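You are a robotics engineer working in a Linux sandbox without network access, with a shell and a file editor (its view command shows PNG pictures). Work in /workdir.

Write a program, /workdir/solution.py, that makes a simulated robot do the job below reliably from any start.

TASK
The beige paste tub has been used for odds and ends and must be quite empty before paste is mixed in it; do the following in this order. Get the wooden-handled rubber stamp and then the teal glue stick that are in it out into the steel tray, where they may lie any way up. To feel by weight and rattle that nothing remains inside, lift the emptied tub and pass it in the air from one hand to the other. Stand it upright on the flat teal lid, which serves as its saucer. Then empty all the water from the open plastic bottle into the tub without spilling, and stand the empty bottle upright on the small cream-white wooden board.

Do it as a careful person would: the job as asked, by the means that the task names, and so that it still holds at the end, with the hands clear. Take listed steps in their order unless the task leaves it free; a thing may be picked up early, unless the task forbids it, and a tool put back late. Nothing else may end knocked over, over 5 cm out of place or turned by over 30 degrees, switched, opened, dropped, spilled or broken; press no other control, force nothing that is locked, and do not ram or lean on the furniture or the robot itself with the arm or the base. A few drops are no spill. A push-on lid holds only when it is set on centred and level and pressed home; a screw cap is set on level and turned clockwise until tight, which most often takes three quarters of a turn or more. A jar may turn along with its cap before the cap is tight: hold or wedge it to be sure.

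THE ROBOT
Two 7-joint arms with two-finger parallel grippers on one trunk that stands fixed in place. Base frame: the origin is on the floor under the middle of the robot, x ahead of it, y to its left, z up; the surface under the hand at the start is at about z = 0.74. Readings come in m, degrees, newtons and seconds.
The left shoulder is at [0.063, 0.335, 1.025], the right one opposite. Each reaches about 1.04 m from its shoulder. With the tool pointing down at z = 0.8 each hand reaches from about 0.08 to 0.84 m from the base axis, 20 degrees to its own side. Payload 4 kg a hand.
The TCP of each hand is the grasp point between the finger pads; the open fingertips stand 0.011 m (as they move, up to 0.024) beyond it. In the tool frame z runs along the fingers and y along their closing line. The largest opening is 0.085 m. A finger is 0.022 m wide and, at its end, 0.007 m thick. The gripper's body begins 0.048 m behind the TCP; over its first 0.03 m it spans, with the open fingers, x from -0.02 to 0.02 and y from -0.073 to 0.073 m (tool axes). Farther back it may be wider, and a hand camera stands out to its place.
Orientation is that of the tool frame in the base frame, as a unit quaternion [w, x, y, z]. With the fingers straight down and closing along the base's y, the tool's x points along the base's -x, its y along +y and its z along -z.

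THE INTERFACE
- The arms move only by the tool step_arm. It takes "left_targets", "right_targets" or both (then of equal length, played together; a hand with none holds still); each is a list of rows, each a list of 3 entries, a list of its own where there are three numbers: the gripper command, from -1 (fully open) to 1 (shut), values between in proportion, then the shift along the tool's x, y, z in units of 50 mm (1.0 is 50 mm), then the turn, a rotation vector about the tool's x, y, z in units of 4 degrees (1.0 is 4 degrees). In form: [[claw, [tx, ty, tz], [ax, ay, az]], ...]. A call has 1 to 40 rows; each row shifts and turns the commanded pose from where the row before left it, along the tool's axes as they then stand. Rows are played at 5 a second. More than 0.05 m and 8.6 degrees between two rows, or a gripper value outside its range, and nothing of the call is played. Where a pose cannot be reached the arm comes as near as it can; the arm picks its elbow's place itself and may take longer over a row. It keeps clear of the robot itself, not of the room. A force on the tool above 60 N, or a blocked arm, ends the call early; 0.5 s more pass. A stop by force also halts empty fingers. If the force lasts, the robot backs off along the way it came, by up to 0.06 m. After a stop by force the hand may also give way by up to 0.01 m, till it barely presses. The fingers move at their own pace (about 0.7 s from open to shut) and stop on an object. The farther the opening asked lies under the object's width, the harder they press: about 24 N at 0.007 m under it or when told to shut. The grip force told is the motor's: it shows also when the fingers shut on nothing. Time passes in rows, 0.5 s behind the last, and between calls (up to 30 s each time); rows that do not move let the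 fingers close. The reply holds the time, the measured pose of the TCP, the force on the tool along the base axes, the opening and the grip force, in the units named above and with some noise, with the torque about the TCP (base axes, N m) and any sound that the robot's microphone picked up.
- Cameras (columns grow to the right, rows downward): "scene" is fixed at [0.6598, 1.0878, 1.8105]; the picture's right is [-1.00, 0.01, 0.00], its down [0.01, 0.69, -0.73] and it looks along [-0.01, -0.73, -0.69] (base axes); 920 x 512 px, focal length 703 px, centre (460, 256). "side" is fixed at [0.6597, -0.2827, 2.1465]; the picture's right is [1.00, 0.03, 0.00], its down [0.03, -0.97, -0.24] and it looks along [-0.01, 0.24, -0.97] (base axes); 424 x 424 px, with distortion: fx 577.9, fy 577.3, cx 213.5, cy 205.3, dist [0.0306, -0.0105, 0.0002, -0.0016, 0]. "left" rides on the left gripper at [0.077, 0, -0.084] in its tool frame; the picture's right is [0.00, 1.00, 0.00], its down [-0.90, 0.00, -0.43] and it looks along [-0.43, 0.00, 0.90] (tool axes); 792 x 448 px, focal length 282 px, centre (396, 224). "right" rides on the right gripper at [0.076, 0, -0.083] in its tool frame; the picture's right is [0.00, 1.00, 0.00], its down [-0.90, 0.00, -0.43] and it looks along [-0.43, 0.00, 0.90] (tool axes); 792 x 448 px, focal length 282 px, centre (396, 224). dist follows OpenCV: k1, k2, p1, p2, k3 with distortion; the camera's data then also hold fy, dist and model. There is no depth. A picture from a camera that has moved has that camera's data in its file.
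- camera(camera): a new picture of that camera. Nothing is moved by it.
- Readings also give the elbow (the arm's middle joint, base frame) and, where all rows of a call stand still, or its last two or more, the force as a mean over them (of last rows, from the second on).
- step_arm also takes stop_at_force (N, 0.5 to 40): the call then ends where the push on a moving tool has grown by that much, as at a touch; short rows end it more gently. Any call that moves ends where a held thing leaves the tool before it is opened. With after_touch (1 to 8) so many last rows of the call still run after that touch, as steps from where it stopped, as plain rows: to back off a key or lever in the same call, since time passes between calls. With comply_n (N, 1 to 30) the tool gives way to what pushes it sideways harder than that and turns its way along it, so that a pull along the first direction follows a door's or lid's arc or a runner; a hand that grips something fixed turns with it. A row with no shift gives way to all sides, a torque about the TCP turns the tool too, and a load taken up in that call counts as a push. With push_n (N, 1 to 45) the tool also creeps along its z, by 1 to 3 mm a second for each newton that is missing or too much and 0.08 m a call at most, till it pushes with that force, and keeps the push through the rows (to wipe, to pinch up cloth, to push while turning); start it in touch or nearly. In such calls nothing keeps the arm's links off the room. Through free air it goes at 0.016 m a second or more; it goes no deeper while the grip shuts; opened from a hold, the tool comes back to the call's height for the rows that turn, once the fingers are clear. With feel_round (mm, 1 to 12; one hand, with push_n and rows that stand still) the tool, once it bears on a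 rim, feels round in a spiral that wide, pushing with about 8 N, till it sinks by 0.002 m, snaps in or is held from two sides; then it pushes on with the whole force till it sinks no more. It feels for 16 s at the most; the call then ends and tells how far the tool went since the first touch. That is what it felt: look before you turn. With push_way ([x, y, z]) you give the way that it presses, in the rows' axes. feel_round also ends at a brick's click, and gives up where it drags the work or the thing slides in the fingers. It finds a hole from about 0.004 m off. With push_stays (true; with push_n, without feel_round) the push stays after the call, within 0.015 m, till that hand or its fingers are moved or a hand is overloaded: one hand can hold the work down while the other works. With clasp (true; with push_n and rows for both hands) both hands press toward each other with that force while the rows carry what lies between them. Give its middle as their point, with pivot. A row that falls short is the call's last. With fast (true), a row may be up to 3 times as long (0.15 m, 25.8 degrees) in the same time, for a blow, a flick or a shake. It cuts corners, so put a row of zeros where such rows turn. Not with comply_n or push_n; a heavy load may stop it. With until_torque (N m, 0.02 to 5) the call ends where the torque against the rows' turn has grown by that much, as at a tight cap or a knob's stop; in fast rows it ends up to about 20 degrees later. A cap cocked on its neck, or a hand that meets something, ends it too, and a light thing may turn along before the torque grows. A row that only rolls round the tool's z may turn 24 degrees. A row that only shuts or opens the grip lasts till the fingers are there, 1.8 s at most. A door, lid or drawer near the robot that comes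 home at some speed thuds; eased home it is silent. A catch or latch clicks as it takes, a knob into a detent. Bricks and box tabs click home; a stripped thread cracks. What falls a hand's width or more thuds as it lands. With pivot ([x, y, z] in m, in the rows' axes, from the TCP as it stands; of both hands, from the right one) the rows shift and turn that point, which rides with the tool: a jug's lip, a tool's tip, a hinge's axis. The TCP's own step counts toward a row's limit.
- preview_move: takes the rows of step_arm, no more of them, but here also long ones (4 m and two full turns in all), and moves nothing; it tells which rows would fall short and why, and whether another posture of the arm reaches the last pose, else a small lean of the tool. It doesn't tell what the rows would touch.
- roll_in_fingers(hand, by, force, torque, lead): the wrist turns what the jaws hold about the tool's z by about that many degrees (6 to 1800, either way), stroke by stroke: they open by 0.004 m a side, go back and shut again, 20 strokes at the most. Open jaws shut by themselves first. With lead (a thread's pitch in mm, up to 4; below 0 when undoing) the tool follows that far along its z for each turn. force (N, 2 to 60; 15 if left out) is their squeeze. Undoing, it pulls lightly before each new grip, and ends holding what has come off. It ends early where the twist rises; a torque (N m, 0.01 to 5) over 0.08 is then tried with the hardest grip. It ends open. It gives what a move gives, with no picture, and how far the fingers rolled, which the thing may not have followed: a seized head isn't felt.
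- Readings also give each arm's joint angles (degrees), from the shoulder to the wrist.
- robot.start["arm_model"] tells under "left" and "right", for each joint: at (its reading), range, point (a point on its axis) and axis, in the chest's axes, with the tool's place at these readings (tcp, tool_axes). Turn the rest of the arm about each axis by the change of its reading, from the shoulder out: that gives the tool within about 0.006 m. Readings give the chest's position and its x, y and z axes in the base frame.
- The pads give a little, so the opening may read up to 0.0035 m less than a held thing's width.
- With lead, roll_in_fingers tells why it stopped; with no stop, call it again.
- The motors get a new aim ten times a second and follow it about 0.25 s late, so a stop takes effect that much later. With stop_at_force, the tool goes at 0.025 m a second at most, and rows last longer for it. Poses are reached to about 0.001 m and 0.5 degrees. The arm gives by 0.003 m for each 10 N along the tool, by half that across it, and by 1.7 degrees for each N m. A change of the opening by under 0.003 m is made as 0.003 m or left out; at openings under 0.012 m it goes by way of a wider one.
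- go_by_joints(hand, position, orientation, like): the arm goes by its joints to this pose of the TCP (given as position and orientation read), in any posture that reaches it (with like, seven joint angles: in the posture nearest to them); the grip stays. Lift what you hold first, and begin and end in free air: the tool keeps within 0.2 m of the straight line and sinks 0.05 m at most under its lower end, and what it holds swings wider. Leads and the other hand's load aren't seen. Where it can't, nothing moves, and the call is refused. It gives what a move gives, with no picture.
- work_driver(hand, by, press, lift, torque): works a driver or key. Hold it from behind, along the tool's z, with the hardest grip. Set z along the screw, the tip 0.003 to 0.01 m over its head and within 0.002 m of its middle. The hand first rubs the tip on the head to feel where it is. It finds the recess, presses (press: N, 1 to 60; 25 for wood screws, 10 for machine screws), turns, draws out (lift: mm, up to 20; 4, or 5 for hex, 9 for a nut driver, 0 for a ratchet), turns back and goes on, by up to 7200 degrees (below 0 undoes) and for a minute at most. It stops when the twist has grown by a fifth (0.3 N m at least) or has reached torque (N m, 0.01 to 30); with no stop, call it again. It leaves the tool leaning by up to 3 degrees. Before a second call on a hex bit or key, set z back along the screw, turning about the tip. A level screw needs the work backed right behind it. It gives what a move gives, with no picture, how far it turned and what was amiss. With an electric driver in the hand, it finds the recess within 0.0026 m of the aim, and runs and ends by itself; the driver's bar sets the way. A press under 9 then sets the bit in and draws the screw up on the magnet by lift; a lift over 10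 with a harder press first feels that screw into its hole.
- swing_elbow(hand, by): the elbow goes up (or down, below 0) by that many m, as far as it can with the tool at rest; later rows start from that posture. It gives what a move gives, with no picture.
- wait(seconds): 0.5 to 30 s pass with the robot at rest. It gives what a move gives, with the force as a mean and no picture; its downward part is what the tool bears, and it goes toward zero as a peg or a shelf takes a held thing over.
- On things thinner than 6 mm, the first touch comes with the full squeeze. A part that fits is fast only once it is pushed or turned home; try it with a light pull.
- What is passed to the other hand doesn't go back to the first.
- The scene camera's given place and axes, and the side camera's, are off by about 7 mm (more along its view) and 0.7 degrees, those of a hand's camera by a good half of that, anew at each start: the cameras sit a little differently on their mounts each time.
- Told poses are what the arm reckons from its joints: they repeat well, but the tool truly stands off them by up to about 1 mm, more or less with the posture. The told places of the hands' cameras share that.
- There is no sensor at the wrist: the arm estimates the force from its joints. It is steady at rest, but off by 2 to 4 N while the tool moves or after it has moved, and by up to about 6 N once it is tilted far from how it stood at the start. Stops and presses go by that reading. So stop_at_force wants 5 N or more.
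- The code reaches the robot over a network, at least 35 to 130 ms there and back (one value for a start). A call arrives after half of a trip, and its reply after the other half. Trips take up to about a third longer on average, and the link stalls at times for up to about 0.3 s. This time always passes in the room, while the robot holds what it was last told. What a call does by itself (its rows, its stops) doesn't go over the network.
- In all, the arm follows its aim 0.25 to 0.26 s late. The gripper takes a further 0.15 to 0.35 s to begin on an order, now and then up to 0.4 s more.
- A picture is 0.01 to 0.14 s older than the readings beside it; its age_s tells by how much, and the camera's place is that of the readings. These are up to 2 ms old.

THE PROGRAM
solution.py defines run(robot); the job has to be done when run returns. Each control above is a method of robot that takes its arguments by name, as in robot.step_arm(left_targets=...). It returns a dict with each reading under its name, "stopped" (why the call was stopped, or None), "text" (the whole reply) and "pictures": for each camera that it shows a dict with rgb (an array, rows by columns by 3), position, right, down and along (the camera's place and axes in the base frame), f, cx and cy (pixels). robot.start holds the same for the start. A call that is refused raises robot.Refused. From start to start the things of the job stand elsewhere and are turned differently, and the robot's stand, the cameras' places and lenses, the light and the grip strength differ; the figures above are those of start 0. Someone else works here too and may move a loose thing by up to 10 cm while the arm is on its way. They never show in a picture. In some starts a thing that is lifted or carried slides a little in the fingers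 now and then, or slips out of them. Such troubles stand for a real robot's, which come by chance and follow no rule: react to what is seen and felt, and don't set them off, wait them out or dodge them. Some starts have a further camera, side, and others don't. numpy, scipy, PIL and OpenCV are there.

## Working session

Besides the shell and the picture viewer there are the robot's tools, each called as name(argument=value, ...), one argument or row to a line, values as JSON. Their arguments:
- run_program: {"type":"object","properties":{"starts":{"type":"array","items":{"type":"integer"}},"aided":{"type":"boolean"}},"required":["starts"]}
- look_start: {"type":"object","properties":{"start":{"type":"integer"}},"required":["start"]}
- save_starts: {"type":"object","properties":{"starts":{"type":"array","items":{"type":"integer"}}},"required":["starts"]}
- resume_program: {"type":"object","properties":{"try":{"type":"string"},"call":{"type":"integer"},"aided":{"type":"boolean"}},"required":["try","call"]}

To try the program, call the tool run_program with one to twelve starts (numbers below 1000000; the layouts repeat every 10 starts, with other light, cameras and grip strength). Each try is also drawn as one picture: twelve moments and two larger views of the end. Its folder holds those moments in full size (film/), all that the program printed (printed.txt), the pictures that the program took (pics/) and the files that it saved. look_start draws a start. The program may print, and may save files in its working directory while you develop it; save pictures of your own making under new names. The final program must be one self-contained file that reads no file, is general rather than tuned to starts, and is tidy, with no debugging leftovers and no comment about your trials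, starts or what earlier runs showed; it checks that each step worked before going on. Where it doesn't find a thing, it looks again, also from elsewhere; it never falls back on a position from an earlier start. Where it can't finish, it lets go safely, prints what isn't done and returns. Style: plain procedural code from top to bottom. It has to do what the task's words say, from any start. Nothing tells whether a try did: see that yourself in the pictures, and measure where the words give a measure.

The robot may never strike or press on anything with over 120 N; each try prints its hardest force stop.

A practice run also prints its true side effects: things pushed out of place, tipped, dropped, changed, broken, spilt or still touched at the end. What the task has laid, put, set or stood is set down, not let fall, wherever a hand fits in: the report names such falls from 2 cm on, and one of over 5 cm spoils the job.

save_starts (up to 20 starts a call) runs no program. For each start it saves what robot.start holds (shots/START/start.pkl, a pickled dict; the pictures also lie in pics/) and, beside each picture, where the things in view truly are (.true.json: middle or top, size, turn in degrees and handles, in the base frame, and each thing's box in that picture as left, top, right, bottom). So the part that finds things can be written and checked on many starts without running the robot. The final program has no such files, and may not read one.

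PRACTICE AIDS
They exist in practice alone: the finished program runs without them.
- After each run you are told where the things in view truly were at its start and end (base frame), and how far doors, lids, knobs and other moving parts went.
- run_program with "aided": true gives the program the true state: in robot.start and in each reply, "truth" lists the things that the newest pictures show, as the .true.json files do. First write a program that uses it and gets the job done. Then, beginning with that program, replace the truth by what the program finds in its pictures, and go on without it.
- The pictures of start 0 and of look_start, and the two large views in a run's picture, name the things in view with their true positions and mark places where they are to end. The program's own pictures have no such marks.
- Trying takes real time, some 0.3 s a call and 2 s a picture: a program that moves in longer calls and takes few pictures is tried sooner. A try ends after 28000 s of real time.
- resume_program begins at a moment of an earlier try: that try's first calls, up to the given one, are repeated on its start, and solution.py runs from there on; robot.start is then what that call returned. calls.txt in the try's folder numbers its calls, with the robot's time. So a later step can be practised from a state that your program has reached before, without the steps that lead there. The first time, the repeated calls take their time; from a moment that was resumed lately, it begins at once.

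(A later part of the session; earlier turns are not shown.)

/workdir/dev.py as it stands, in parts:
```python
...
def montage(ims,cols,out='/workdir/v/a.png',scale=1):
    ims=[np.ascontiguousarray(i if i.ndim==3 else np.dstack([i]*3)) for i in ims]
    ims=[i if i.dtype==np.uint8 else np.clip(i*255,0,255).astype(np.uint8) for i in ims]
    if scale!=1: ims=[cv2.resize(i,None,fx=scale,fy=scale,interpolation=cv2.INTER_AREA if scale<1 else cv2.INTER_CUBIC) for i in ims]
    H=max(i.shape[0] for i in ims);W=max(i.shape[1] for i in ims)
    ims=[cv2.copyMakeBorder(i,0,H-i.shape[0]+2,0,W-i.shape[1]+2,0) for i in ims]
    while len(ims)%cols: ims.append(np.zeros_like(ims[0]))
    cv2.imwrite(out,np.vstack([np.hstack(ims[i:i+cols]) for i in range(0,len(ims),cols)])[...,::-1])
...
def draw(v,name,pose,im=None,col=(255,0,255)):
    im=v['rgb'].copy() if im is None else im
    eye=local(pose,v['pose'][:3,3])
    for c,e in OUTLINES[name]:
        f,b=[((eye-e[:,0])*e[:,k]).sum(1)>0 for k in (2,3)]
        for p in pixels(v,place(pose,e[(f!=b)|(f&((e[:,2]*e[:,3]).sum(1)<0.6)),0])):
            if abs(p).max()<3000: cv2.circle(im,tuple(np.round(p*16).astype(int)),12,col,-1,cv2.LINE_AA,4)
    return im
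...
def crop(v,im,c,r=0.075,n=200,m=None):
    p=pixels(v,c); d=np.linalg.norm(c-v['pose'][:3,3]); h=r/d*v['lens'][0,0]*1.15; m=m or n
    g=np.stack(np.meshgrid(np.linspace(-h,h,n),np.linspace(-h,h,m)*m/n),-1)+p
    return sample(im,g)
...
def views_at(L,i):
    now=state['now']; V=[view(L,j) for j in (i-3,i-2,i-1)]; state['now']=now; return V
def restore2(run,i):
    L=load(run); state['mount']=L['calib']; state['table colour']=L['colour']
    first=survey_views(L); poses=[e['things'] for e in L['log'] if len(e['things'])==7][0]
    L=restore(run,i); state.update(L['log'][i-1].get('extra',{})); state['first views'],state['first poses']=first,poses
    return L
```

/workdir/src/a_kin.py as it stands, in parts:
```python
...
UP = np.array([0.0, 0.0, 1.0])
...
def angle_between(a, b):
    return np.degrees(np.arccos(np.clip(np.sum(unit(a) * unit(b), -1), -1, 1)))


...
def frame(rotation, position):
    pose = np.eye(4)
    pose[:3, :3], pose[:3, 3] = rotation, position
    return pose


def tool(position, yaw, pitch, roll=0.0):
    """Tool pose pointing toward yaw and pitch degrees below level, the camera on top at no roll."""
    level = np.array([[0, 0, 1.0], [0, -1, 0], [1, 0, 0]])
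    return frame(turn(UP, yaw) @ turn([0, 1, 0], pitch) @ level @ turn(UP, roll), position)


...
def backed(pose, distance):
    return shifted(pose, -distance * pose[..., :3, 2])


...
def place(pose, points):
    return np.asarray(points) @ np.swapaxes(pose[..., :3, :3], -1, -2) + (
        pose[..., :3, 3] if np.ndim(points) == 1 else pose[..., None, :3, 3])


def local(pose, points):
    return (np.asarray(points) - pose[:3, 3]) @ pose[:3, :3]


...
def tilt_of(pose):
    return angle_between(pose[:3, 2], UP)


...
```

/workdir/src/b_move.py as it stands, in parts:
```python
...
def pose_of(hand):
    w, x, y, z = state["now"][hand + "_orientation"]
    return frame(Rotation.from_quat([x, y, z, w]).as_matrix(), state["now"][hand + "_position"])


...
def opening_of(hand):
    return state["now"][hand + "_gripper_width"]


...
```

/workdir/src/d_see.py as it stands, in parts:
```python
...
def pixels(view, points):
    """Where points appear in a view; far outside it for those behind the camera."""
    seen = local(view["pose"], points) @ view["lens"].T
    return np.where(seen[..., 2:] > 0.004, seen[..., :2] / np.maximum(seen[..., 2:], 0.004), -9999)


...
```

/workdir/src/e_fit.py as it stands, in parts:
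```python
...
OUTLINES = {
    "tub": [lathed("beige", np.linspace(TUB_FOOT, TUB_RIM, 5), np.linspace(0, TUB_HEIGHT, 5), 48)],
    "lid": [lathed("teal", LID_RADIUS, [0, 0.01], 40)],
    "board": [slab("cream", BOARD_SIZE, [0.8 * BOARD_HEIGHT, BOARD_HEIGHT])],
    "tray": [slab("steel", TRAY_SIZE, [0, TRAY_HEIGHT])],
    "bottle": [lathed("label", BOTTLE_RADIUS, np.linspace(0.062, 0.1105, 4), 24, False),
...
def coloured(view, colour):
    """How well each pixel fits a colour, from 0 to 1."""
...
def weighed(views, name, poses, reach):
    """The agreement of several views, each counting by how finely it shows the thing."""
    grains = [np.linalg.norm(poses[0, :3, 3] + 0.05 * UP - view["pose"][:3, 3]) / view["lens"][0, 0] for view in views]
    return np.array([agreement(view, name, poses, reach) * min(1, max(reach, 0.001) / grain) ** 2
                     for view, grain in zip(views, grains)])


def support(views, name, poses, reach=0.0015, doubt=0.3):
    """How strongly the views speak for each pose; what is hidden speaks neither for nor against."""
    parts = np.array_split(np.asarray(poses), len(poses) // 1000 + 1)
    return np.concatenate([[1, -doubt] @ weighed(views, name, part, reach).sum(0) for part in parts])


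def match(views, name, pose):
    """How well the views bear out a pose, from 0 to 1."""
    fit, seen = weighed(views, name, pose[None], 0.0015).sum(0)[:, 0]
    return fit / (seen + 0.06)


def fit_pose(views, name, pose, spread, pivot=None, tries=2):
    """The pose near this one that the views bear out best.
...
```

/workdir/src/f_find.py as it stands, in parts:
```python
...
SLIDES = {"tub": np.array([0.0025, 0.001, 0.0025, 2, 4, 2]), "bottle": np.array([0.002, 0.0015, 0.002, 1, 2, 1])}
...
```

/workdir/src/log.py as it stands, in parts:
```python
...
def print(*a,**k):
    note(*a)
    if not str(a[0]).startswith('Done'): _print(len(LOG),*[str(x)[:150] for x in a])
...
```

View /workdir/v/a.png

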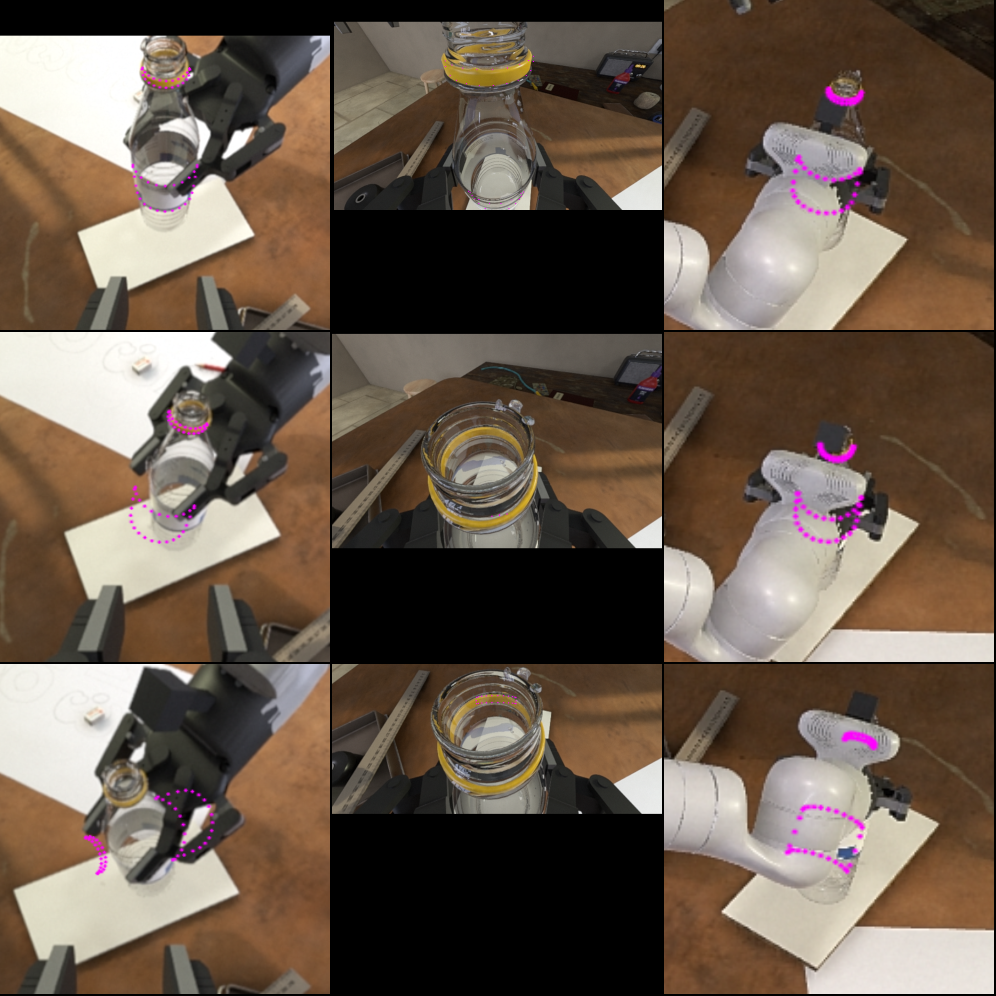

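```bash
cd /workdir; cat src/e_fit.py
```

```text
# ---------------------------------------------------------------- fitting outlines to pictures

# Each colour as ranges of log(red / green), log(blue / green) and log(green), less the table's.
COLOURS = {"teal": ((-2.0, -0.62), (0.2, 0.72), (-1.5, 3)),
           "beige": ((-0.47, -0.17), (0.1, 0.41), (-1.5, 0.9)),
           "steel": ((-0.42, -0.14), (0.13, 0.45), (-1.2, 0.45)),
           "cream": ((-0.48, -0.24), (0.22, 0.43), (0.3, 3)),
           "wood": ((-0.19, 0.14), (-0.25, 0.17), (-1.3, 3)),
           "lit wood": ((-0.2, -0.04), (-0.1, 0.17), (-0.1, 3)),
           "yellow": ((-0.4, -0.05), (-3.0, -0.06), (-0.3, 3)),
           "label": ((-1.0, -0.22), (0.22, 2.0), (-1.0, 3))}

# Wood stands out from the table only where it is lit.
SHADES = {"wood": ("wood", "lit wood")}


def solid(colour, rings, closed=True):
    """A convex body, or just its wall, given by rings of points from the foot up: its colour and its edges.

    Each edge is its middle, its direction, the normals of the faces on its two sides and the way out."""
    ahead = np.roll(rings, -1, 1)
    middles, sides = (rings + ahead) / 2, ahead - rings
    walls = unit(np.cross(sides[:-1] + sides[1:], np.diff(middles, axis=0)))
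    top = np.broadcast_to(UP, walls[:1].shape)
    faces = np.concatenate([-top * closed, walls, top * closed])
    out = faces[:-1] + faces[1:]
    if not closed:
        out[0], out[-1] = -UP, UP
    before = np.roll(walls, 1, 1)
    level = np.stack([middles, sides, faces[:-1], faces[1:], out], -2)
    upright = np.stack([(rings[1:] + rings[:-1]) / 2, np.diff(rings, axis=0), before, walls, before + walls], -2)
    edges = np.concatenate([level.reshape(-1, 5, 3), upright.reshape(-1, 5, 3)])
    return colour, edges[angle_between(edges[:, 2], edges[:, 3]) > 0.5]


def lathed(colour, radii, heights, facets, closed=True):
    radii, heights = np.broadcast_arrays(radii, heights)
    circle = heading(np.arange(facets) * 360 / facets)
    return solid(colour, radii[:, None, None] * circle + heights[:, None, None] * UP, closed)


def slab(colour, size, heights):
    corners = np.array([[1, 1, 0], [-1, 1, 0], [-1, -1, 0], [1, -1, 0]]) * [size[0] / 2, size[1] / 2, 0]
    ring = np.vstack([np.linspace(corners[k - 1], corners[k], 14 if k % 2 else 8, endpoint=False) for k in range(4)])
    return solid(colour, ring + np.array(heights)[:, None, None] * UP)


def ball(colour, radius, height):
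    arc = np.radians(np.linspace(-80, 80, 9))
    return lathed(colour, radius * np.cos(arc), height + radius * np.sin(arc), 16)


OUTLINES = {
    "tub": [lathed("beige", np.linspace(TUB_FOOT, TUB_RIM, 5), np.linspace(0, TUB_HEIGHT, 5), 48)],
    "lid": [lathed("teal", LID_RADIUS, [0, 0.01], 40)],
    "board": [slab("cream", BOARD_SIZE, [0.8 * BOARD_HEIGHT, BOARD_HEIGHT])],
    "tray": [slab("steel", TRAY_SIZE, [0, TRAY_HEIGHT])],
    "bottle": [lathed("label", BOTTLE_RADIUS, np.linspace(0.062, 0.1105, 4), 24, False),
               lathed("yellow", 0.0157, [0.197, 0.2017], 24, False)],
    "stamp": [lathed("wood", [0.0075, 0.0107, 0.0137, 0.0155, KNOB_RADIUS, 0.0145, 0.0105, 0.003],
                     [0.036, 0.044, 0.052, 0.058, 0.063, 0.069, 0.074, 0.078], 16),
              slab("wood", STAMP_SIZE, [0.004, 0.018])],
    "glue": [lathed("teal", [GLUE_RADIUS] * 5 + [0.009], [*np.linspace(0.0595, 0.094, 5), GLUE_LENGTH], 18),
             lathed("label", GLUE_RADIUS, np.linspace(0.002, 0.0595, 6), 18, False)],
    "stamp head": [ball("wood", KNOB_RADIUS, 0)],
    "glue head": [ball("teal", 0.015, 0)]}

OBLONG = ("board", "tray")

# For the small things: how high on its axis the head is, and the colour that gives it away.
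HEADS = {"stamp": (KNOB_HEIGHT, "lit wood"), "glue": (0.079, "teal")}

# For the tub and the bottle on their sides: the axis's tilt, and the radius at and the height of the coloured part.
LYING = {"tub": (84.3, 0.0495, 0.0375), "bottle": (90, BOTTLE_RADIUS, 0.086)}


def note_table_colour(view):
    spots = pixels(view, grid((0.65, 0), (0.25, 0.35), 0.01, TABLE))
    colours = sample(view["rgb"], spots)[sample(view["free"], spots) > 0.99].astype(float)
    brown = (colours[:, 0] > 1.2 * colours[:, 1]) & (colours[:, 1] > 1.15 * colours[:, 2])
    state["table colour"][view["camera"]] = np.log(np.median(colours[brown], 0) + 3).astype(np.float32)


def tones(view):
    """The picture in logarithms, less the table's colour."""
    if "tones" not in view:
        smooth = cv2.GaussianBlur(view["rgb"].astype(np.float32), (0, 0), 0.6)
        view["tones"] = np.log(smooth + 3) - state["table colour"][view["camera"]]
    return view["tones"]


def coloured(view, colour):
    """How well each pixel fits a colour, from 0 to 1."""
    if colour not in view:
        red, green, blue = np.moveaxis(tones(view), -1, 0)
        ranges = zip((red - green, blue - green, green), COLOURS[colour], (0.08, 0.08, 0.2))
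        view[colour] = np.prod([np.clip(0.5 + np.minimum(value - low, high - value) / soft, 0, 1)
                                for value, (low, high), soft in ranges], 0)
    return view[colour]


def layers(view, name):
    """The tones, and as a fourth layer how far each pixel sees before something other than this thing."""
    if view.get("layers for") != name:
        clear = np.minimum(view["robot"], depth_of(view, thing_balls([name]) * [1, 1, 1, 0.85]) + 0.01)
        clear[[0, -1]] = clear[:, [0, -1]] = 0
        view["layers for"], view["layers"] = name, np.dstack([tones(view), cv2.erode(clear, np.ones((3, 3)))])
    return view["layers"]


def share_of(views, colour, points):
    """How much of this colour the views show at these points; the last but one index is pooled."""
    shown, seen = 0, 0.5
    for view in views:
        both = sample(np.dstack([coloured(view, colour) * view["free"], view["free"]]), pixels(view, points))
        shown, seen = shown + both[..., 0].sum(-1), seen + both[..., 1].sum(-1)
    return shown / seen


def agreement(view, name, poses, reach):
    """For each pose: the shares of a thing's outline that a view bears out, and that it shows at all."""
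    to_camera = np.linalg.inv(view["pose"]) @ poses
    eyes = -np.einsum("bji,bj->bi", to_camera[:, :3, :3], to_camera[:, :3, 3])
    projection = (view["lens"] @ to_camera[:, :3]).astype(np.float32)
    shares = np.zeros((2, len(poses)))
    for colour, edges in OUTLINES[name]:
        middle, along, one, two, outward = np.moveaxis(edges, 1, 0)
        front, back = (eyes @ normal.T > (middle * normal).sum(1) for normal in (one, two))
        pose, edge = np.nonzero((front != back) | (front & ((one * two).sum(1) < 0.6)))
        ray = middle[edge] - eyes[pose]
        distance = np.linalg.norm(ray, axis=1)
        across = np.cross(along[edge], ray)
        length = np.linalg.norm(across, axis=1) + 1e-12
        out = np.maximum(reach, 1.3 * distance / view["lens"][0, 0])[:, None]
        across *= (np.sign((across * outward[edge]).sum(1)) / length)[:, None]
        centre = np.einsum("nij,nj->ni", projection[pose, :, :3], middle[edge]) + projection[pose, :, 3]
        aside = np.einsum("nij,nj->ni", projection[pose, :, :3], across)
        probes = np.stack([centre - aside * np.minimum(out, 0.002 if colour == "yellow" else 1), centre + aside * out])
        spots = np.where(probes[..., 2:] > 0.01, probes[..., :2] / np.maximum(probes[..., 2:], 0.01), -9)
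        values = sample(layers(view, name.split()[0]), spots)
        contrast = np.tanh(np.linalg.norm(values[0, :, :3] - values[1, :, :3], axis=1) / 0.5)
        crease = front[pose, edge] & back[pose, edge]
        shades = [sample(coloured(view, shade), spots) for shade in SHADES.get(colour, [colour])]
        fit = np.max([np.where(crease, np.maximum(inner, outer) * contrast, inner * (1 - outer + contrast) / 2)
                      for inner, outer in shades], 0)
        weight = np.where(crease, 0.5, 1) * length / distance
        seen = weight * (values[:, :, 3].min(0) > distance)
        whole = np.bincount(pose, weight, len(poses)) + 1e-9
        shares += [np.bincount(pose, value, len(poses)) / whole for value in (seen * fit, seen)]
    return shares / len(OUTLINES[name])


def weighed(views, name, poses, reach):
    """The agreement of several views, each counting by how finely it shows the thing."""
    grains = [np.linalg.norm(poses[0, :3, 3] + 0.05 * UP - view["pose"][:3, 3]) / view["lens"][0, 0] for view in views]
    return np.array([agreement(view, name, poses, reach) * min(1, max(reach, 0.001) / grain) ** 2
                     for view, grain in zip(views, grains)])


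def support(views, name, poses, reach=0.0015, doubt=0.3):
    """How strongly the views speak for each pose; what is hidden speaks neither for nor against."""
    parts = np.array_split(np.asarray(poses), len(poses) // 1000 + 1)
    return np.concatenate([[1, -doubt] @ weighed(views, name, part, reach).sum(0) for part in parts])


def match(views, name, pose):
    """How well the views bear out a pose, from 0 to 1."""
    fit, seen = weighed(views, name, pose[None], 0.0015).sum(0)[:, 0]
    return fit / (seen + 0.06)


def fit_pose(views, name, pose, spread, pivot=None, tries=2):
    """The pose near this one that the views bear out best.

    The spread is how far to search, in m and degrees along and about the pivot's axes."""
    pivot = frame(np.eye(3), middle_of(name, pose)) if pivot is None else pivot
    spread = np.array(spread, float)
    random = np.random.default_rng(0)
    results = []
    for wide in np.linspace(1, 0.5, tries):
        mean, cover = np.zeros(6), wide ** 2 * np.eye(6)
        for reach in np.geomspace(np.clip(wide * spread[:3].max() / 2, 0.002, 0.008), 0.0006, 9):
            values = random.multivariate_normal(mean, cover, 35 * np.count_nonzero(spread) + 30) * (spread > 0)
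            changes = np.tile(np.eye(4), (len(values), 1, 1))
            changes[:, :3, 3] = values[:, :3] * spread[:3]
            changes[:, :3, :3] = Rotation.from_rotvec(values[:, 3:] * spread[3:], degrees=True).as_matrix()
            poses = pivot @ changes @ np.linalg.inv(pivot) @ pose
            scores = support(views, name, poses, reach) - 0.003 * (values ** 2).sum(1)
            best = np.argsort(-scores)[:len(values) // 8]
            mean, cover = values[best].mean(0), 0.2 * cover + 0.8 * np.cov(values[best].T)
        results.append((scores[best[0]], poses[best[0]]))
    return max(results, key=lambda result: result[0])[1]


def middle_of(name, pose):
    """The head of a small thing, the middle of the foot of any other."""
    return place(pose, UP * HEADS.get(name, [0])[0])


def peaks(poses, scores, distance):
    """The three best poses that lie some way apart."""
    for _ in range(3):
        best = poses[np.argmax(scores)]
        scores = np.where(apart(poses, best) < distance, -9, scores)
        yield best


def level_at(points):
    """The height of what a thing would stand on at these places."""
    level = np.full(np.shape(points)[:-1], TABLE)
    for name, size, height in (("lid", (0.09, 0.09), LID_HEIGHT), ("board", BOARD_SIZE, BOARD_HEIGHT),
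                               ("tray", TRAY_SIZE, TRAY_FLOOR)):
        if name in state["things"]:
            on = (2 * np.abs(local(state["things"][name], points)[..., :2]) < size).all(-1)
            level = np.where(on, TABLE + height, level)
    return level


def search_standing(views, name, middle, half):
    """Likely poses of a thing that stands upright somewhere in a patch."""
    oblong = name in OBLONG
    step = 0.014 if oblong else 0.006 if name == "bottle" else 0.008
    feet = grid(middle, half, step, TABLE).reshape(-1, 3)
    if name in SHAPES:
        feet[:, 2] = level_at(feet)
    colour, edges = OUTLINES[name][0]
    share = share_of(views, colour, feet[:, None] + edges[::len(edges) // 12, 0] * [0.6, 0.6, 1])
    feet = feet[share >= min(0.35, 0.6 * share.max())]
    poses = np.concatenate([shifted(np.tile(frame(turn(UP, yaw), 0), (len(feet), 1, 1)), feet)
                            for yaw in range(0, 180, 6 if oblong else 180)])
    return [fit_pose(views, name, pose, [step, step, 0, 0, 0, 4 * oblong], tries=1)
            for pose in peaks(poses, support(views, name, poses, 0.6 * step), 3 * step)]


def search_leaning(views, name, middle, half):
    """Likely poses of a thing that stands askew, as on the edge of something flat."""
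    return [fit_pose(views, name, pose, [0.008, 0.008, 0.006, 10, 10, 0], shifted(pose, 0.04 * UP))
            for pose in search_standing(views, name, middle, half)]


def search_lying(views, name, middle, half):
    """Likely poses of the tub or the bottle, were it to lie on its side: coarsely in a patch, then more finely."""
    slope, radius, along = LYING[name]

    def poses_in(middle, half, step):
        centres = grid(middle, half, step, TABLE + radius).reshape(-1, 3)
        share = share_of(views, OUTLINES[name][0][0], centres[:, None] + 0.015 * SPHERE)
        turns = [frame(turn(UP, yaw) @ turn([0, 1, 0], slope), 0) for yaw in np.arange(0, 360, 1000 * step)]
        return np.concatenate([shifted(backed(np.array(turns), along), centre)
                               for centre in centres[share >= min(0.25, share.max())]])

    found, poses = [], poses_in(middle, half, 0.012)
    for peak in peaks(poses, support(views, name, poses, 0.007, 0.08), 0.18):
        near = poses_in(place(peak, along * UP), (0.045, 0.045), 0.005)
        pose = near[np.argmax(support(views, name, near, 0.003))]
        pivot = frame(np.eye(3), place(pose, along * UP))
        found.append(fit_pose(views, name, pose, [0.005, 0.005, 0.004, 0, 0, 4], pivot))
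    return found


def search_loose(views, name, middle, half):
    """Likely poses of a small thing that may lie any way up: first its head is sought, then its turn."""
    height, colour = HEADS[name]
    levels = [grid(middle, half, 0.004, z).reshape(-1, 3) for z in TABLE + np.arange(0.012, 0.115, 0.005)]
    share = np.concatenate([share_of(views, colour, level[:, None]) for level in levels])
    heads = np.concatenate(levels)[np.argsort(-share)[:6000]]
    heads = shifted(np.tile(np.eye(4), (len(heads), 1, 1)), heads)
    turns = np.tile(np.eye(4), (4000, 1, 1))
    turns[:, :3, :3] = Rotation.random(len(turns), 0).as_matrix()
    found = []
    for head in peaks(heads, support(views, name + " head", heads, 0.004), 0.02):
        poses = backed(head @ turns, height)
        balls = placed_balls(poses, SHAPES[name])
        lowest = (balls[..., 2] - 0.7 * balls[..., 3]).min(1)
        poses = poses[np.argsort(np.abs(lowest - TABLE - 0.012))[:1200]]
        pose = poses[np.argmax(support(views, name, poses, 0.004) + 0.05 * poses[:, 2, 2])]
        found.append(fit_pose(views, name, pose, [0.003, 0.003, 0.004, 8, 8, 8]))
    return found


def stood_up(views, name, pose, wedged):
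    """The best upright pose of a small thing near this one, on the floor under it unless it may be wedged."""
    height, head = HEADS[name][0], middle_of(name, pose)
    if not wedged:
        eye = min((view["pose"][:3, 3] for view in views), key=lambda eye: np.linalg.norm(eye - head))
        head = eye + (head - eye) * (max(level_at(head), TABLE + 0.003) + height - eye[2]) / (head[2] - eye[2])
    poses = np.array([backed(frame(turn(UP, yaw), head), height) for yaw in range(0, 180, 10)])
    pose = poses[np.argmax(support(views, name, poses, 0.003))]
    return fit_pose(views, name, pose, [0.003, 0.003, 0.004 * wedged, 0, 0, 6])
```

```bash
cd /workdir; cat > y5.py <<'E'
from dev import *
run='027_start158'; ims=[]
for k,true in ((183,None),(188,frame(np.eye(3),[0.811,0.103,0.748])),(195,frame(np.eye(3),[0.811,0.103,0.748]))):
    L=restore2(run,k); V=views_at(L,k); p=L['log'][k]['things']['bottle']
    true=p if true is None else fit_pose(V,'bottle',true,[0.003,0.003,0.002,2,2,0],pose_of('right'))
    print(k,true[:3,3].round(3),round(tilt_of(true)),local(pose_of('right'),place(true,UP*0.2)).round(3))
    for q in (p,true):
        for reach in (0.002,0.0015): print('  ',reach,weighed(V,'bottle',q[None],reach)[...,0].round(2).tolist(),support(V,'bottle',[q],reach).round(2))
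    v=V[1]; im=v['rgb'].copy()
    for q,c in((p,(255,0,255)),(true,(0,255,0))):
        for col,e in OUTLINES['bottle']:
            for s in pixels(v,place(q,e[:,0])):
                if abs(s).max()<3000: cv2.circle(im,tuple(np.round(s).astype(int)),2,c,-1)
    ims+=[im[:,150:650],(np.dstack([coloured(v,'yellow'),coloured(v,'label'),1-v['free']])*255).astype(np.uint8)[:,150:650]]
montage(ims,2,scale=0.8)
E
python3 y5.py
```

```text
183 [0.811 0.103 0.827] 1 [ 0.08   0.    -0.031]
   0.002 [[0.54, 0.84], [0.57, 0.86], [0.07, 0.14]] [0.63]
   0.0015 [[0.54, 0.85], [0.56, 0.86], [0.04, 0.08]] [0.61]
   0.002 [[0.54, 0.84], [0.57, 0.86], [0.07, 0.14]] [0.63]
   0.0015 [[0.54, 0.85], [0.56, 0.86], [0.04, 0.08]] [0.61]
188 [0.808 0.093 0.751] 4 [ 0.066  0.    -0.02 ]
   0.002 [[0.36, 0.87], [0.15, 0.5], [0.0, 0.0]] [0.1]
   0.0015 [[0.36, 0.87], [0.24, 0.5], [0.0, 0.0]] [0.19]
   0.002 [[0.06, 0.84], [0.24, 0.83], [0.0, 0.07]] [-0.22]
   0.0015 [[0.05, 0.84], [0.24, 0.83], [0.0, 0.04]] [-0.21]
195 [0.809 0.093 0.747] 2 [ 0.054  0.002 -0.043]
   0.002 [[0.01, 0.52], [0.41, 0.5], [0.0, 0.0]] [0.11]
   0.0015 [[0.01, 0.53], [0.4, 0.5], [0.0, 0.0]] [0.1]
   0.002 [[0.21, 0.85], [0.0, 0.5], [0.0, 0.0]] [-0.19]
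   0.0015 [[0.26, 0.85], [0.09, 0.5], [0.0, 0.0]] [-0.05]
```

View /workdir/v/a.png

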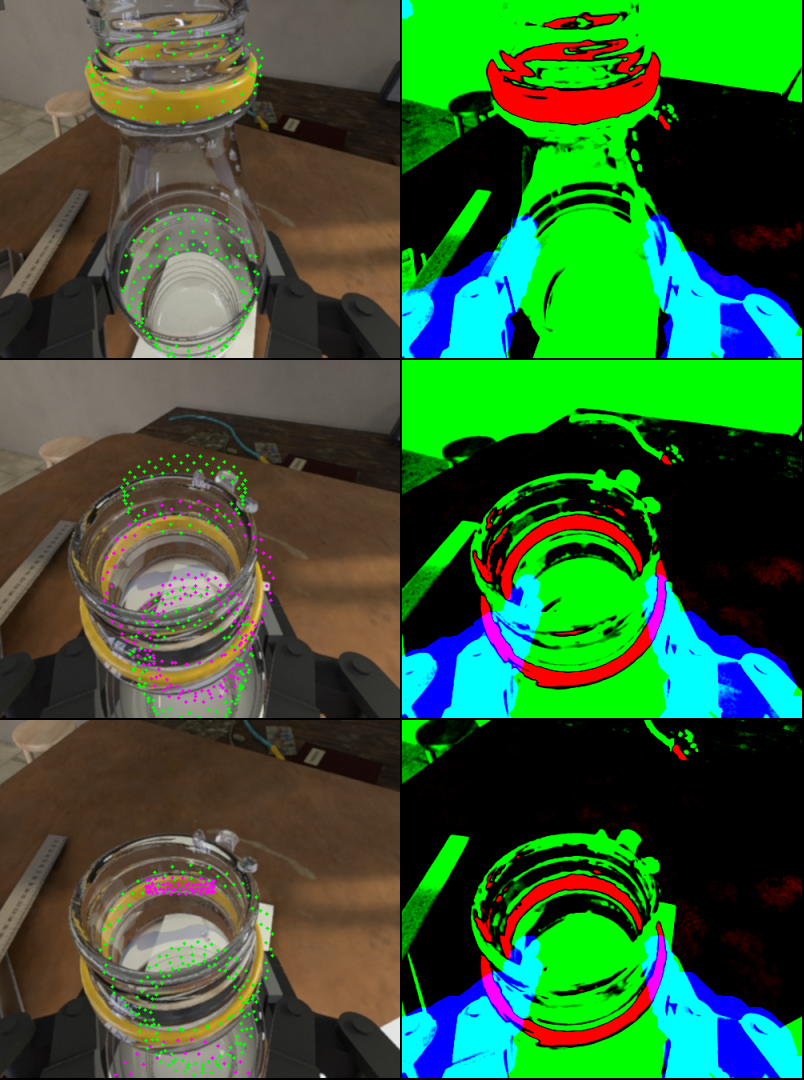

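```bash
cd /workdir; cat > y6.py <<'E'
from dev import *
run='027_start158'; ims=[]
for k in (183,188,195,207,217,226,247):
    L=restore2(run,k); V=views_at(L,k); T=pose_of('right')
    G=np.linalg.inv([backed(tool(h*UP,0,p),b) for h in np.arange(0.09,0.165,0.003) for p in range(-20,60,3) for b in np.arange(-0.03,0.02,0.003)])
    P=T@G; s=support(V,'bottle',P,0.003); q=fit_pose(V,'bottle',P[np.argmax(s)],SLIDES['bottle']*1.5,T)
    g=np.linalg.inv(q)@T
    print(k,'foot',q[:3,3].round(3),'tilt',round(tilt_of(q)),'tcp in bottle',g[:3,3].round(3),'pitch',round(90-angle_between(g[:3,2],-UP)),round(match(V,'bottle',q),2),weighed(V,'bottle',q[None],0.0015)[...,0].round(2).tolist(),opening_of('right'))
    if k in(188,195,226): ims+=[crop(v,draw(v,'bottle',q),place(q,UP*0.13),0.13,330) for v in V]
montage(ims,3)
E
python3 y6.py
```

```text
183 foot [0.81  0.105 0.828] tilt 2 tcp in bottle [-0.    -0.     0.114] pitch 21 0.6 [[0.53, 0.85], [0.58, 0.93], [0.04, 0.07]] 0.0601
188 foot [0.82  0.128 0.754] tilt 14 tcp in bottle [0.004 0.001 0.131] pitch 35 0.34 [[0.38, 0.89], [0.12, 0.5], [0.0, 0.0]] 0.0585
195 foot [ 0.757 -0.014  0.791] tilt 60 tcp in bottle [-0.011 -0.004  0.155] pitch -24 0.34 [[0.04, 0.63], [0.37, 0.5], [0.0, 0.0]] 0.0585
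207 foot [0.797 0.064 0.782] tilt 11 tcp in bottle [0.017 0.    0.131] pitch 25 0.18 [[0.17, 0.38], [0.0, 0.5], [0.0, 0.0]] 0.0585
217 foot [0.797 0.064 0.782] tilt 11 tcp in bottle [0.017 0.001 0.131] pitch 25 0.18 [[0.18, 0.39], [0.0, 0.5], [0.0, 0.0]] 0.0585
226 foot [0.783 0.038 0.9  ] tilt 82 tcp in bottle [ 0.016 -0.002  0.07 ] pitch 55 0.46 [[0.09, 0.29], [0.31, 0.5], [0.06, 0.16]] 0.0585
247 foot [0.787 0.056 0.851] tilt 63 tcp in bottle [0.017 0.    0.074] pitch 54 0.31 [[0.09, 0.27], [0.15, 0.5], [0.06, 0.15]] 0.0585
```

View /workdir/v/a.png

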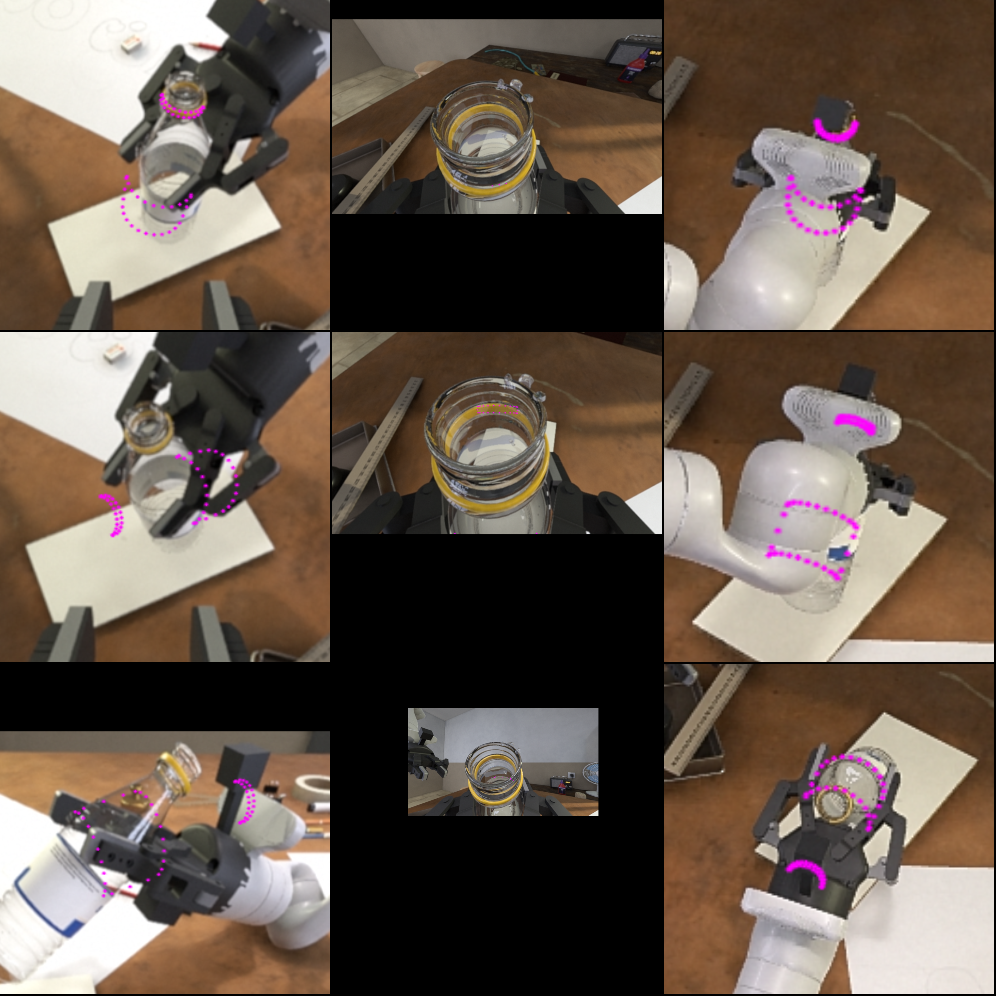

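```bash
cd /workdir; cat > y7.py <<'E'
from dev import *
run='027_start158'; ims=[]; tot=0; S=[]
par=[(h,p,b) for h in np.arange(0.11,0.165,0.003) for p in range(-10,50,3) for b in np.arange(-0.045,0.005,0.003)]
G=np.linalg.inv([backed(tool(h*UP,0,p),b) for h,p,b in par])
for k in (188,195,207,226,247):
    L=restore2(run,k); V=views_at(L,k); T=pose_of('right')
    s=support([V[0],V[2]],'bottle',T@G,0.003,0.1); tot=tot+s; S.append((V,T))
    print(k,np.round(par[np.argmax(s)],3),s.max().round(2))
i=np.argmax(tot); print(np.round(par[i],3))
for V,T in S:
    q=fit_pose([V[0],V[2]],'bottle',T@G[i],SLIDES['bottle'],T); g=np.linalg.inv(q)@T
    print(q[:3,3].round(3),round(tilt_of(q)),g[:3,3].round(3),round(90-angle_between(g[:3,2],-UP)),weighed(V,'bottle',q[None],0.0015)[...,0].round(2).tolist())
    if len(ims)<9:
        im=V[1]['rgb'].copy()
        for s in pixels(V[1],place(q,OUTLINES['bottle'][1][1][:,0])): cv2.circle(im,tuple(np.round(s).astype(int)),2,(255,0,255),-1)
        ims+=[crop(V[0],draw(V[0],'bottle',q),place(q,UP*0.13),0.13,330),im[118:,230:560],crop(V[2],draw(V[2],'bottle',q),place(q,UP*0.13),0.13,330)]
montage(ims,3)
E
python3 y7.py
```

```text
188 [ 0.137 26.    -0.015] 0.35
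195 [ 0.137 26.    -0.018] 0.15
207 [ 0.152 47.    -0.039] 0.14
226 [ 0.14  26.    -0.018] 0.48
247 [ 0.14  26.    -0.018] 0.34
[ 0.14  26.    -0.018]
[0.809 0.097 0.749] 5 [0.016 0.001 0.132] 26 [[0.47, 0.84], [0.19, 0.5], [0.0, 0.0]]
[0.792 0.065 0.752] 11 [0.017 0.    0.132] 25 [[0.3, 0.73], [0.21, 0.5], [0.0, 0.0]]
[0.795 0.066 0.782] 11 [0.016 0.001 0.13 ] 25 [[0.17, 0.37], [0.09, 0.5], [0.0, 0.0]]
[0.795 0.062 0.832] 52 [0.017 0.    0.132] 25 [[0.55, 0.98], [0.15, 0.5], [0.07, 0.48]]
[0.789 0.059 0.783] 35 [ 0.016 -0.     0.131] 26 [[0.47, 0.8], [0.18, 0.5], [0.0, 0.14]]
```

View /workdir/v/a.png

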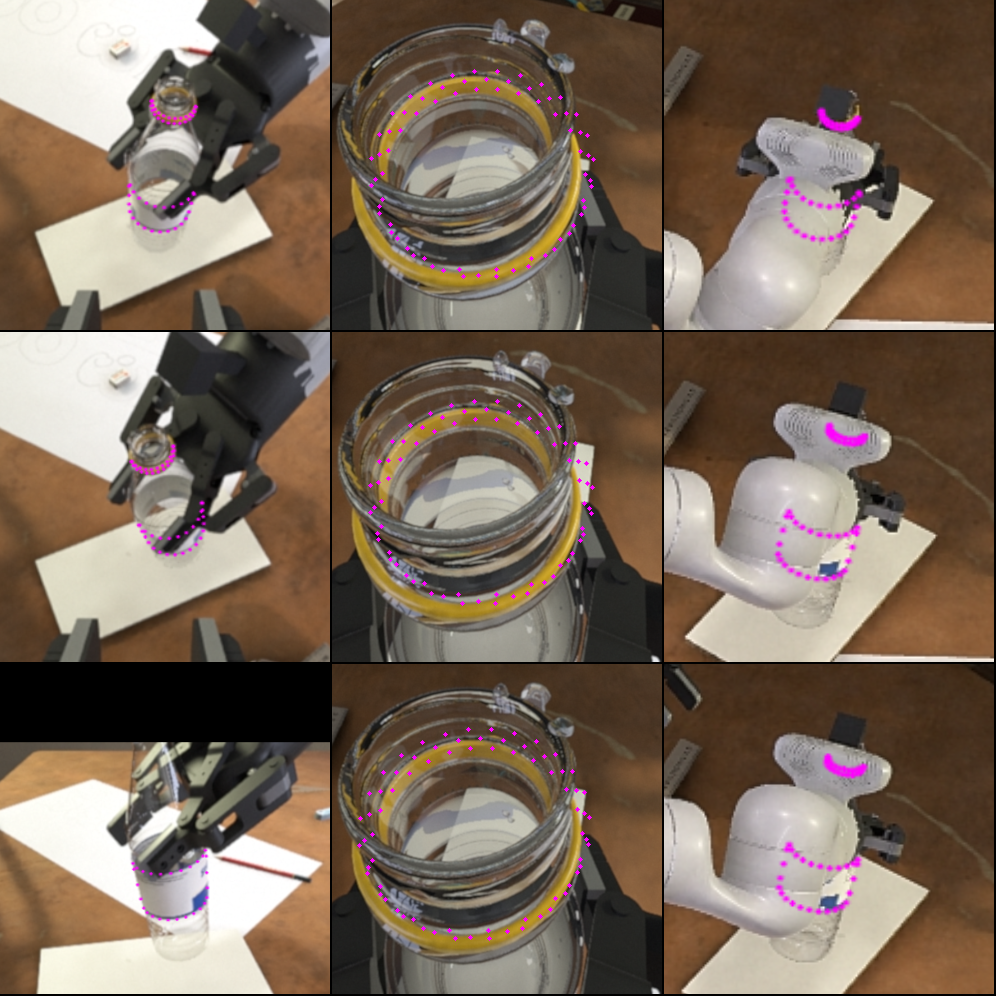

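```bash
cd /workdir; cat h.py hook.py | cut -c1-220; grep -H "hold bottle" runs/0{09,1,2}*/out.txt | grep -vE "by [0-3]mm [0-2]d" | sed -E 's/runs\///; s/\/out.txt:\[/ /; s/ t[0-9]+ c[0-9]+\] +hold bottle/ /; s/, /,/g' | cut -c1-120
```

```text
PLANS={60:[('move','bottle','pick_bottle',-30),('move','tray','put_in_tray',200)],
61:[('move','bottle','pick_bottle',40),('move','lid','stand_tub',90),('move','tub','steady_tub',10)],
67:[('move','bottle','pick_bottle',170),('move','board','stand_bottle',250)],
64:[('move','bottle','pick_bottle',0),('move','tub','pick_tub',120),('drop','bottle','stand_bottle enter',0.5)],
}


import os,re
START=int(re.findall(r'start(\d+)',os.getcwd())[-1]) if 'start' in os.getcwd() else -1
PLAN=dict(PLANS).get(START,[])
def stack(): return [x.name for x in traceback.extract_stack()]
def HOOK(robot,control,arguments):
    if control!='step_arm' or not PLAN: return
    key=[k for k in arguments if k.endswith('targets')][0]; hand=key.split('_')[0]; rows=arguments[key]; S=stack()
    for item in PLAN:
        kind,name,inside,share=item
        if not all(s in S for s in inside.split()): continue
        if kind=='drop' and load_of(hand)==name and len(rows)>=5:
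            k=min(30,max(1,int(len(rows)*share))); wide=float(np.clip(1-2*(opening_of(hand)+0.025)/FULL_OPENING,-1,1)); z=[0,0,0]
            arguments[key]=rows[:k]+[[wide,*r[1:]] for r in rows[k:k+2]]+[[wide,z,z]]*2+[[1.0,z,z]]*4
            note('HOOK',item); PLAN.remove(item); return
        if kind=='tip' and load_of(hand)==name and len(rows)>=5:
            k=min(30,max(1,int(len(rows)*share))); wide=float(np.clip(1-2*(opening_of(hand)+0.025)/FULL_OPENING,-1,1)); z=[0,0,0]
            spin=[0,0,1.8] if name=='bottle' else [1.8,0,0]
            arguments[key]=rows[:min(k,22)]+[[1.0,z,spin]]*10+[[wide,z,z]]*4+[[1.0,z,z]]*4
            note('HOOK',item); PLAN.remove(item); return
_close=close_in
def _shift(name,fn):
    for item in PLAN:
        if item[0]=='move' and item[1]==name and item[2] in stack():
            by=0.09*heading(np.float64(item[3]))
            for n in [name]+[s for s in HEADS if name in('tub','tray') and lies_in(s,name)]: state['things'][n]=shifted(state['things'][n],by)
            note('HOOK',item); PLAN.remove(item); return
def close_in(names,routes_to,arrive):
    _shift(names[-1],0); return _close(names,routes_to,arrive)
_set=set_down
def set_down(hand,base,spots,liking):
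    _shift(base,0); return _set(hand,base,spots,liking)
011_start24 165  [0.648,-0.134,1.006] 137d ERR [0,-1,-1] true tilt 134 q0.40->0.41 by 2mm 3d
011_start24 178  [0.925,0.129,0.771] 5d ERR [0,1,1] true tilt 5 q0.30->0.52 by 2mm 5d
011_start27 145  [0.96,0.234,0.827] 2d ERR [0,-3,-1] true tilt 3 q0.21->0.50 by 6mm 2d
011_start27 164  [0.987,0.247,0.778] 26d ERR [-17,-5,0] true tilt 1 q0.20->0.35 by 15mm 26d
011_start27 171  [0.972,0.24,0.756] 2d ERR [-7,-3,9] true tilt 25 q0.22->0.36 by 9mm 2d
011_start29 147  [0.988,0.263,0.826] 3d ERR [0,-1,-1] true tilt 1 q0.40->0.51 by 2mm 3d
011_start29 156  [0.996,0.268,0.749] 3d ERR [2,0,0] true tilt 2 q0.32->0.44 by 2mm 3d
013_start31 120  [0.367,-0.147,0.845] 15d ERR [-1,1,-2] true tilt 15 q0.42->0.59 by 5mm 0d
013_start33 129  [0.396,-0.164,0.846] 15d ERR [0,0,-1] true tilt 15 q0.36->0.58 by 5mm 1d
013_start35 125  [0.405,-0.015,0.849] 15d ERR [-1,-2,0] true tilt 15 q0.37->0.65 by 4mm 0d
013_start35 149  [0.899,0.137,0.827] 1d ERR [0,-2,0] true tilt 1 q0.44->0.67 by 4mm 1d
013_start36 120  [0.448,-0.132,0.845] 15d ERR [-2,1,-1] true tilt 15 q0.36->0.54 by 6mm 1d
013_start36 144  [0.909,0.067,0.828] 4d ERR [1,1,-1] true tilt 3 q0.29->0.52 by 3mm 4d
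013_start37 120  [0.446,-0.08,0.844] 15d ERR [-1,2,-2] true tilt 15 q0.46->0.61 by 5mm 1d
013_start37 144  [0.954,0.235,0.828] 0d ERR [0,0,-1] true tilt 1 q0.33->0.55 by 4mm 0d
014_start105 122  [0.409,-0.013,0.847] 16d q0.47->0.59 by 5mm 0d
014_start106 125  [0.448,-0.134,0.849] 16d q0.49->0.63 by 4mm 1d
014_start106 149  [0.901,0.07,0.83] 1d q0.33->0.58 by 4mm 1d
014_start109 148  [0.994,0.267,0.833] 4d q0.20->0.47 by 6mm 5d
015_start102 8  [0.763,0.1,0.777] 11d ERR [-1,-1,0] true tilt 11 q0.03->0.72 by 101mm 9d
016_start42 185  [0.428,-0.129,0.846] 14d ERR [2,1,-2] true tilt 15 q0.48->0.59 by 4mm 0d
016_start42 218  [0.721,0.065,0.791] 8d ERR [0,8,13] true tilt 5 q0.04->0.46 by 83mm 9d
016_start42 228  [0.94,0.224,0.816] 9d ERR [0,1,0] true tilt 8 q0.23->0.40 by 15mm 9d
016_start45 215  [0.38,-0.066,0.845] 15d ERR [-1,-2,-4] true tilt 15 q0.43->0.61 by 6mm 2d
016_start45 235  [0.299,-0.145,1.015] 140d ERR [3,-2,8] true tilt 133 q0.44->0.53 by 8mm 7d
016_start45 250  [0.361,-0.078,0.852] 15d ERR [-2,-1,-3] true tilt 16 q0.39->0.53 by 8mm 7d
017_start43 218  [0.624,-0.255,0.795] 2d ERR [2,3,0] true tilt 1 q0.07->0.48 by 80mm 2d
017_start43 284  [0.878,0.154,0.828] 2d ERR [1,3,1] true tilt 1 q0.42->0.45 by 4mm 2d
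017_start50 169  [0.491,-0.159,0.847] 15d ERR [-2,-3,0] true tilt 15 q0.46->0.63 by 4mm 0d
017_start50 189  [0.439,-0.258,1.008] 137d ERR [3,-5,2] true tilt 133 q0.35->0.43 by 7mm 5d
017_start51 207  [0.534,-0.141,0.845] 15d ERR [2,1,0] true tilt 14 q0.30->0.58 by 5mm 1d
018_start51 236  [0.763,0.101,0.796] 7d ERR [0,0,1] true tilt 7 q0.07->0.64 by 87mm 4d
018_start52 225  [0.591,-0.235,0.787] 6d ERR [-1,-1,3] true tilt 4 q0.06->0.50 by 88mm 2d
018_start57 178  [0.444,-0.082,0.846] 15d ERR [-1,0,-1] true tilt 15 q0.32->0.65 by 4mm 1d
019_start111 146  [0.373,-0.166,0.84] 15d q0.16->0.53 by 8mm 2d
019_start111 166  [0.322,-0.064,1.0] 134d q0.16->0.43 by 4mm 1d
019_start111 177  [0.888,0.137,0.834] 4d q0.32->0.52 by 4mm 4d
019_start113 146  [0.418,-0.212,0.845] 16d q0.21->0.63 by 5mm 1d
019_start114 181  [0.921,0.12,0.832] 2d q0.29->0.51 by 4mm 2d
020_start117 157  [0.343,0.05,0.845] 15d q0.27->0.57 by 4mm 1d
020_start117 188  [0.961,0.245,0.827] 0d q0.48->0.60 by 4mm 1d
020_start118 173  [0.806,0.094,0.827] 0d q0.20->0.62 by 5mm 1d
020_start119 142  [0.424,-0.061,0.848] 15d q0.42->0.56 by 4mm 1d
021_start122 142  [0.462,-0.171,0.846] 15d q0.47->0.63 by 4mm 2d
021_start124 173  [0.916,0.118,0.829] 2d q0.23->0.61 by 5mm 2d
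021_start127 177  [0.91,0.213,0.832] 2d q0.26->0.63 by 4mm 2d
021_start129 146  [0.322,0.068,0.846] 15d q0.24->0.55 by 4mm 0d
021_start129 177  [0.967,0.239,0.831] 2d q0.15->0.46 by 8mm 2d
022_start135 247  [0.906,0.132,0.829] 3d q0.45->0.68 by 3mm 3d
022_start137 150  [0.477,-0.022,0.847] 14d q0.18->0.61 by 6mm 1d
022_start139 146  [0.338,0.074,0.846] 15d q0.43->0.63 by 4mm 2d
022_start139 151  [0.268,0.152,0.802] 50d q0.46->0.54 by 1mm 3d
022_start139 166  [0.234,0.004,0.999] 132d q0.41->0.55 by 4mm 2d
023_start141 167  [0.344,-0.04,0.999] 136d q0.15->0.45 by 7mm 3d
023_start145 143  [0.407,-0.012,0.847] 16d q0.45->0.55 by 4mm 0d
024_start60 159  [0.502,-0.094,0.846] 15d ERR [0,-4,-1] true tilt 15 q0.50->0.58 by 4mm 0d
024_start60 169  [0.646,-0.104,0.826] 75d ERR [0,0,-1] true tilt 75 q0.52->0.57 by 4mm 1d
024_start60 174  [0.639,-0.152,0.896] 101d ERR [1,-4,0] true tilt 100 q0.42->0.48 by 5mm 1d
024_start60 203  [0.962,0.228,0.749] 3d ERR [5,-3,0] true tilt 1 q0.24->0.51 by 2mm 3d
024_start64 200  [0.692,-0.036,0.776] 3d ERR [0,2,1] true tilt 3 q0.05->0.68 by 98mm 4d
027_start158 188  [0.824,0.13,0.755] 15d q0.09->0.42 by 18mm 15d
027_start158 195  [0.756,-0.024,0.807] 63d q0.26->0.38 by 48mm 63d
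027_start158 226  [0.769,-0.001,0.843] 18d q0.24->0.25 by 69mm 18d
027_start158 247  [0.792,0.072,0.868] 67d q0.13->0.26 by 17mm 67d
027_start67 151  [0.48,-0.038,0.844] 15d q0.37->0.56 by 4mm 1d
```

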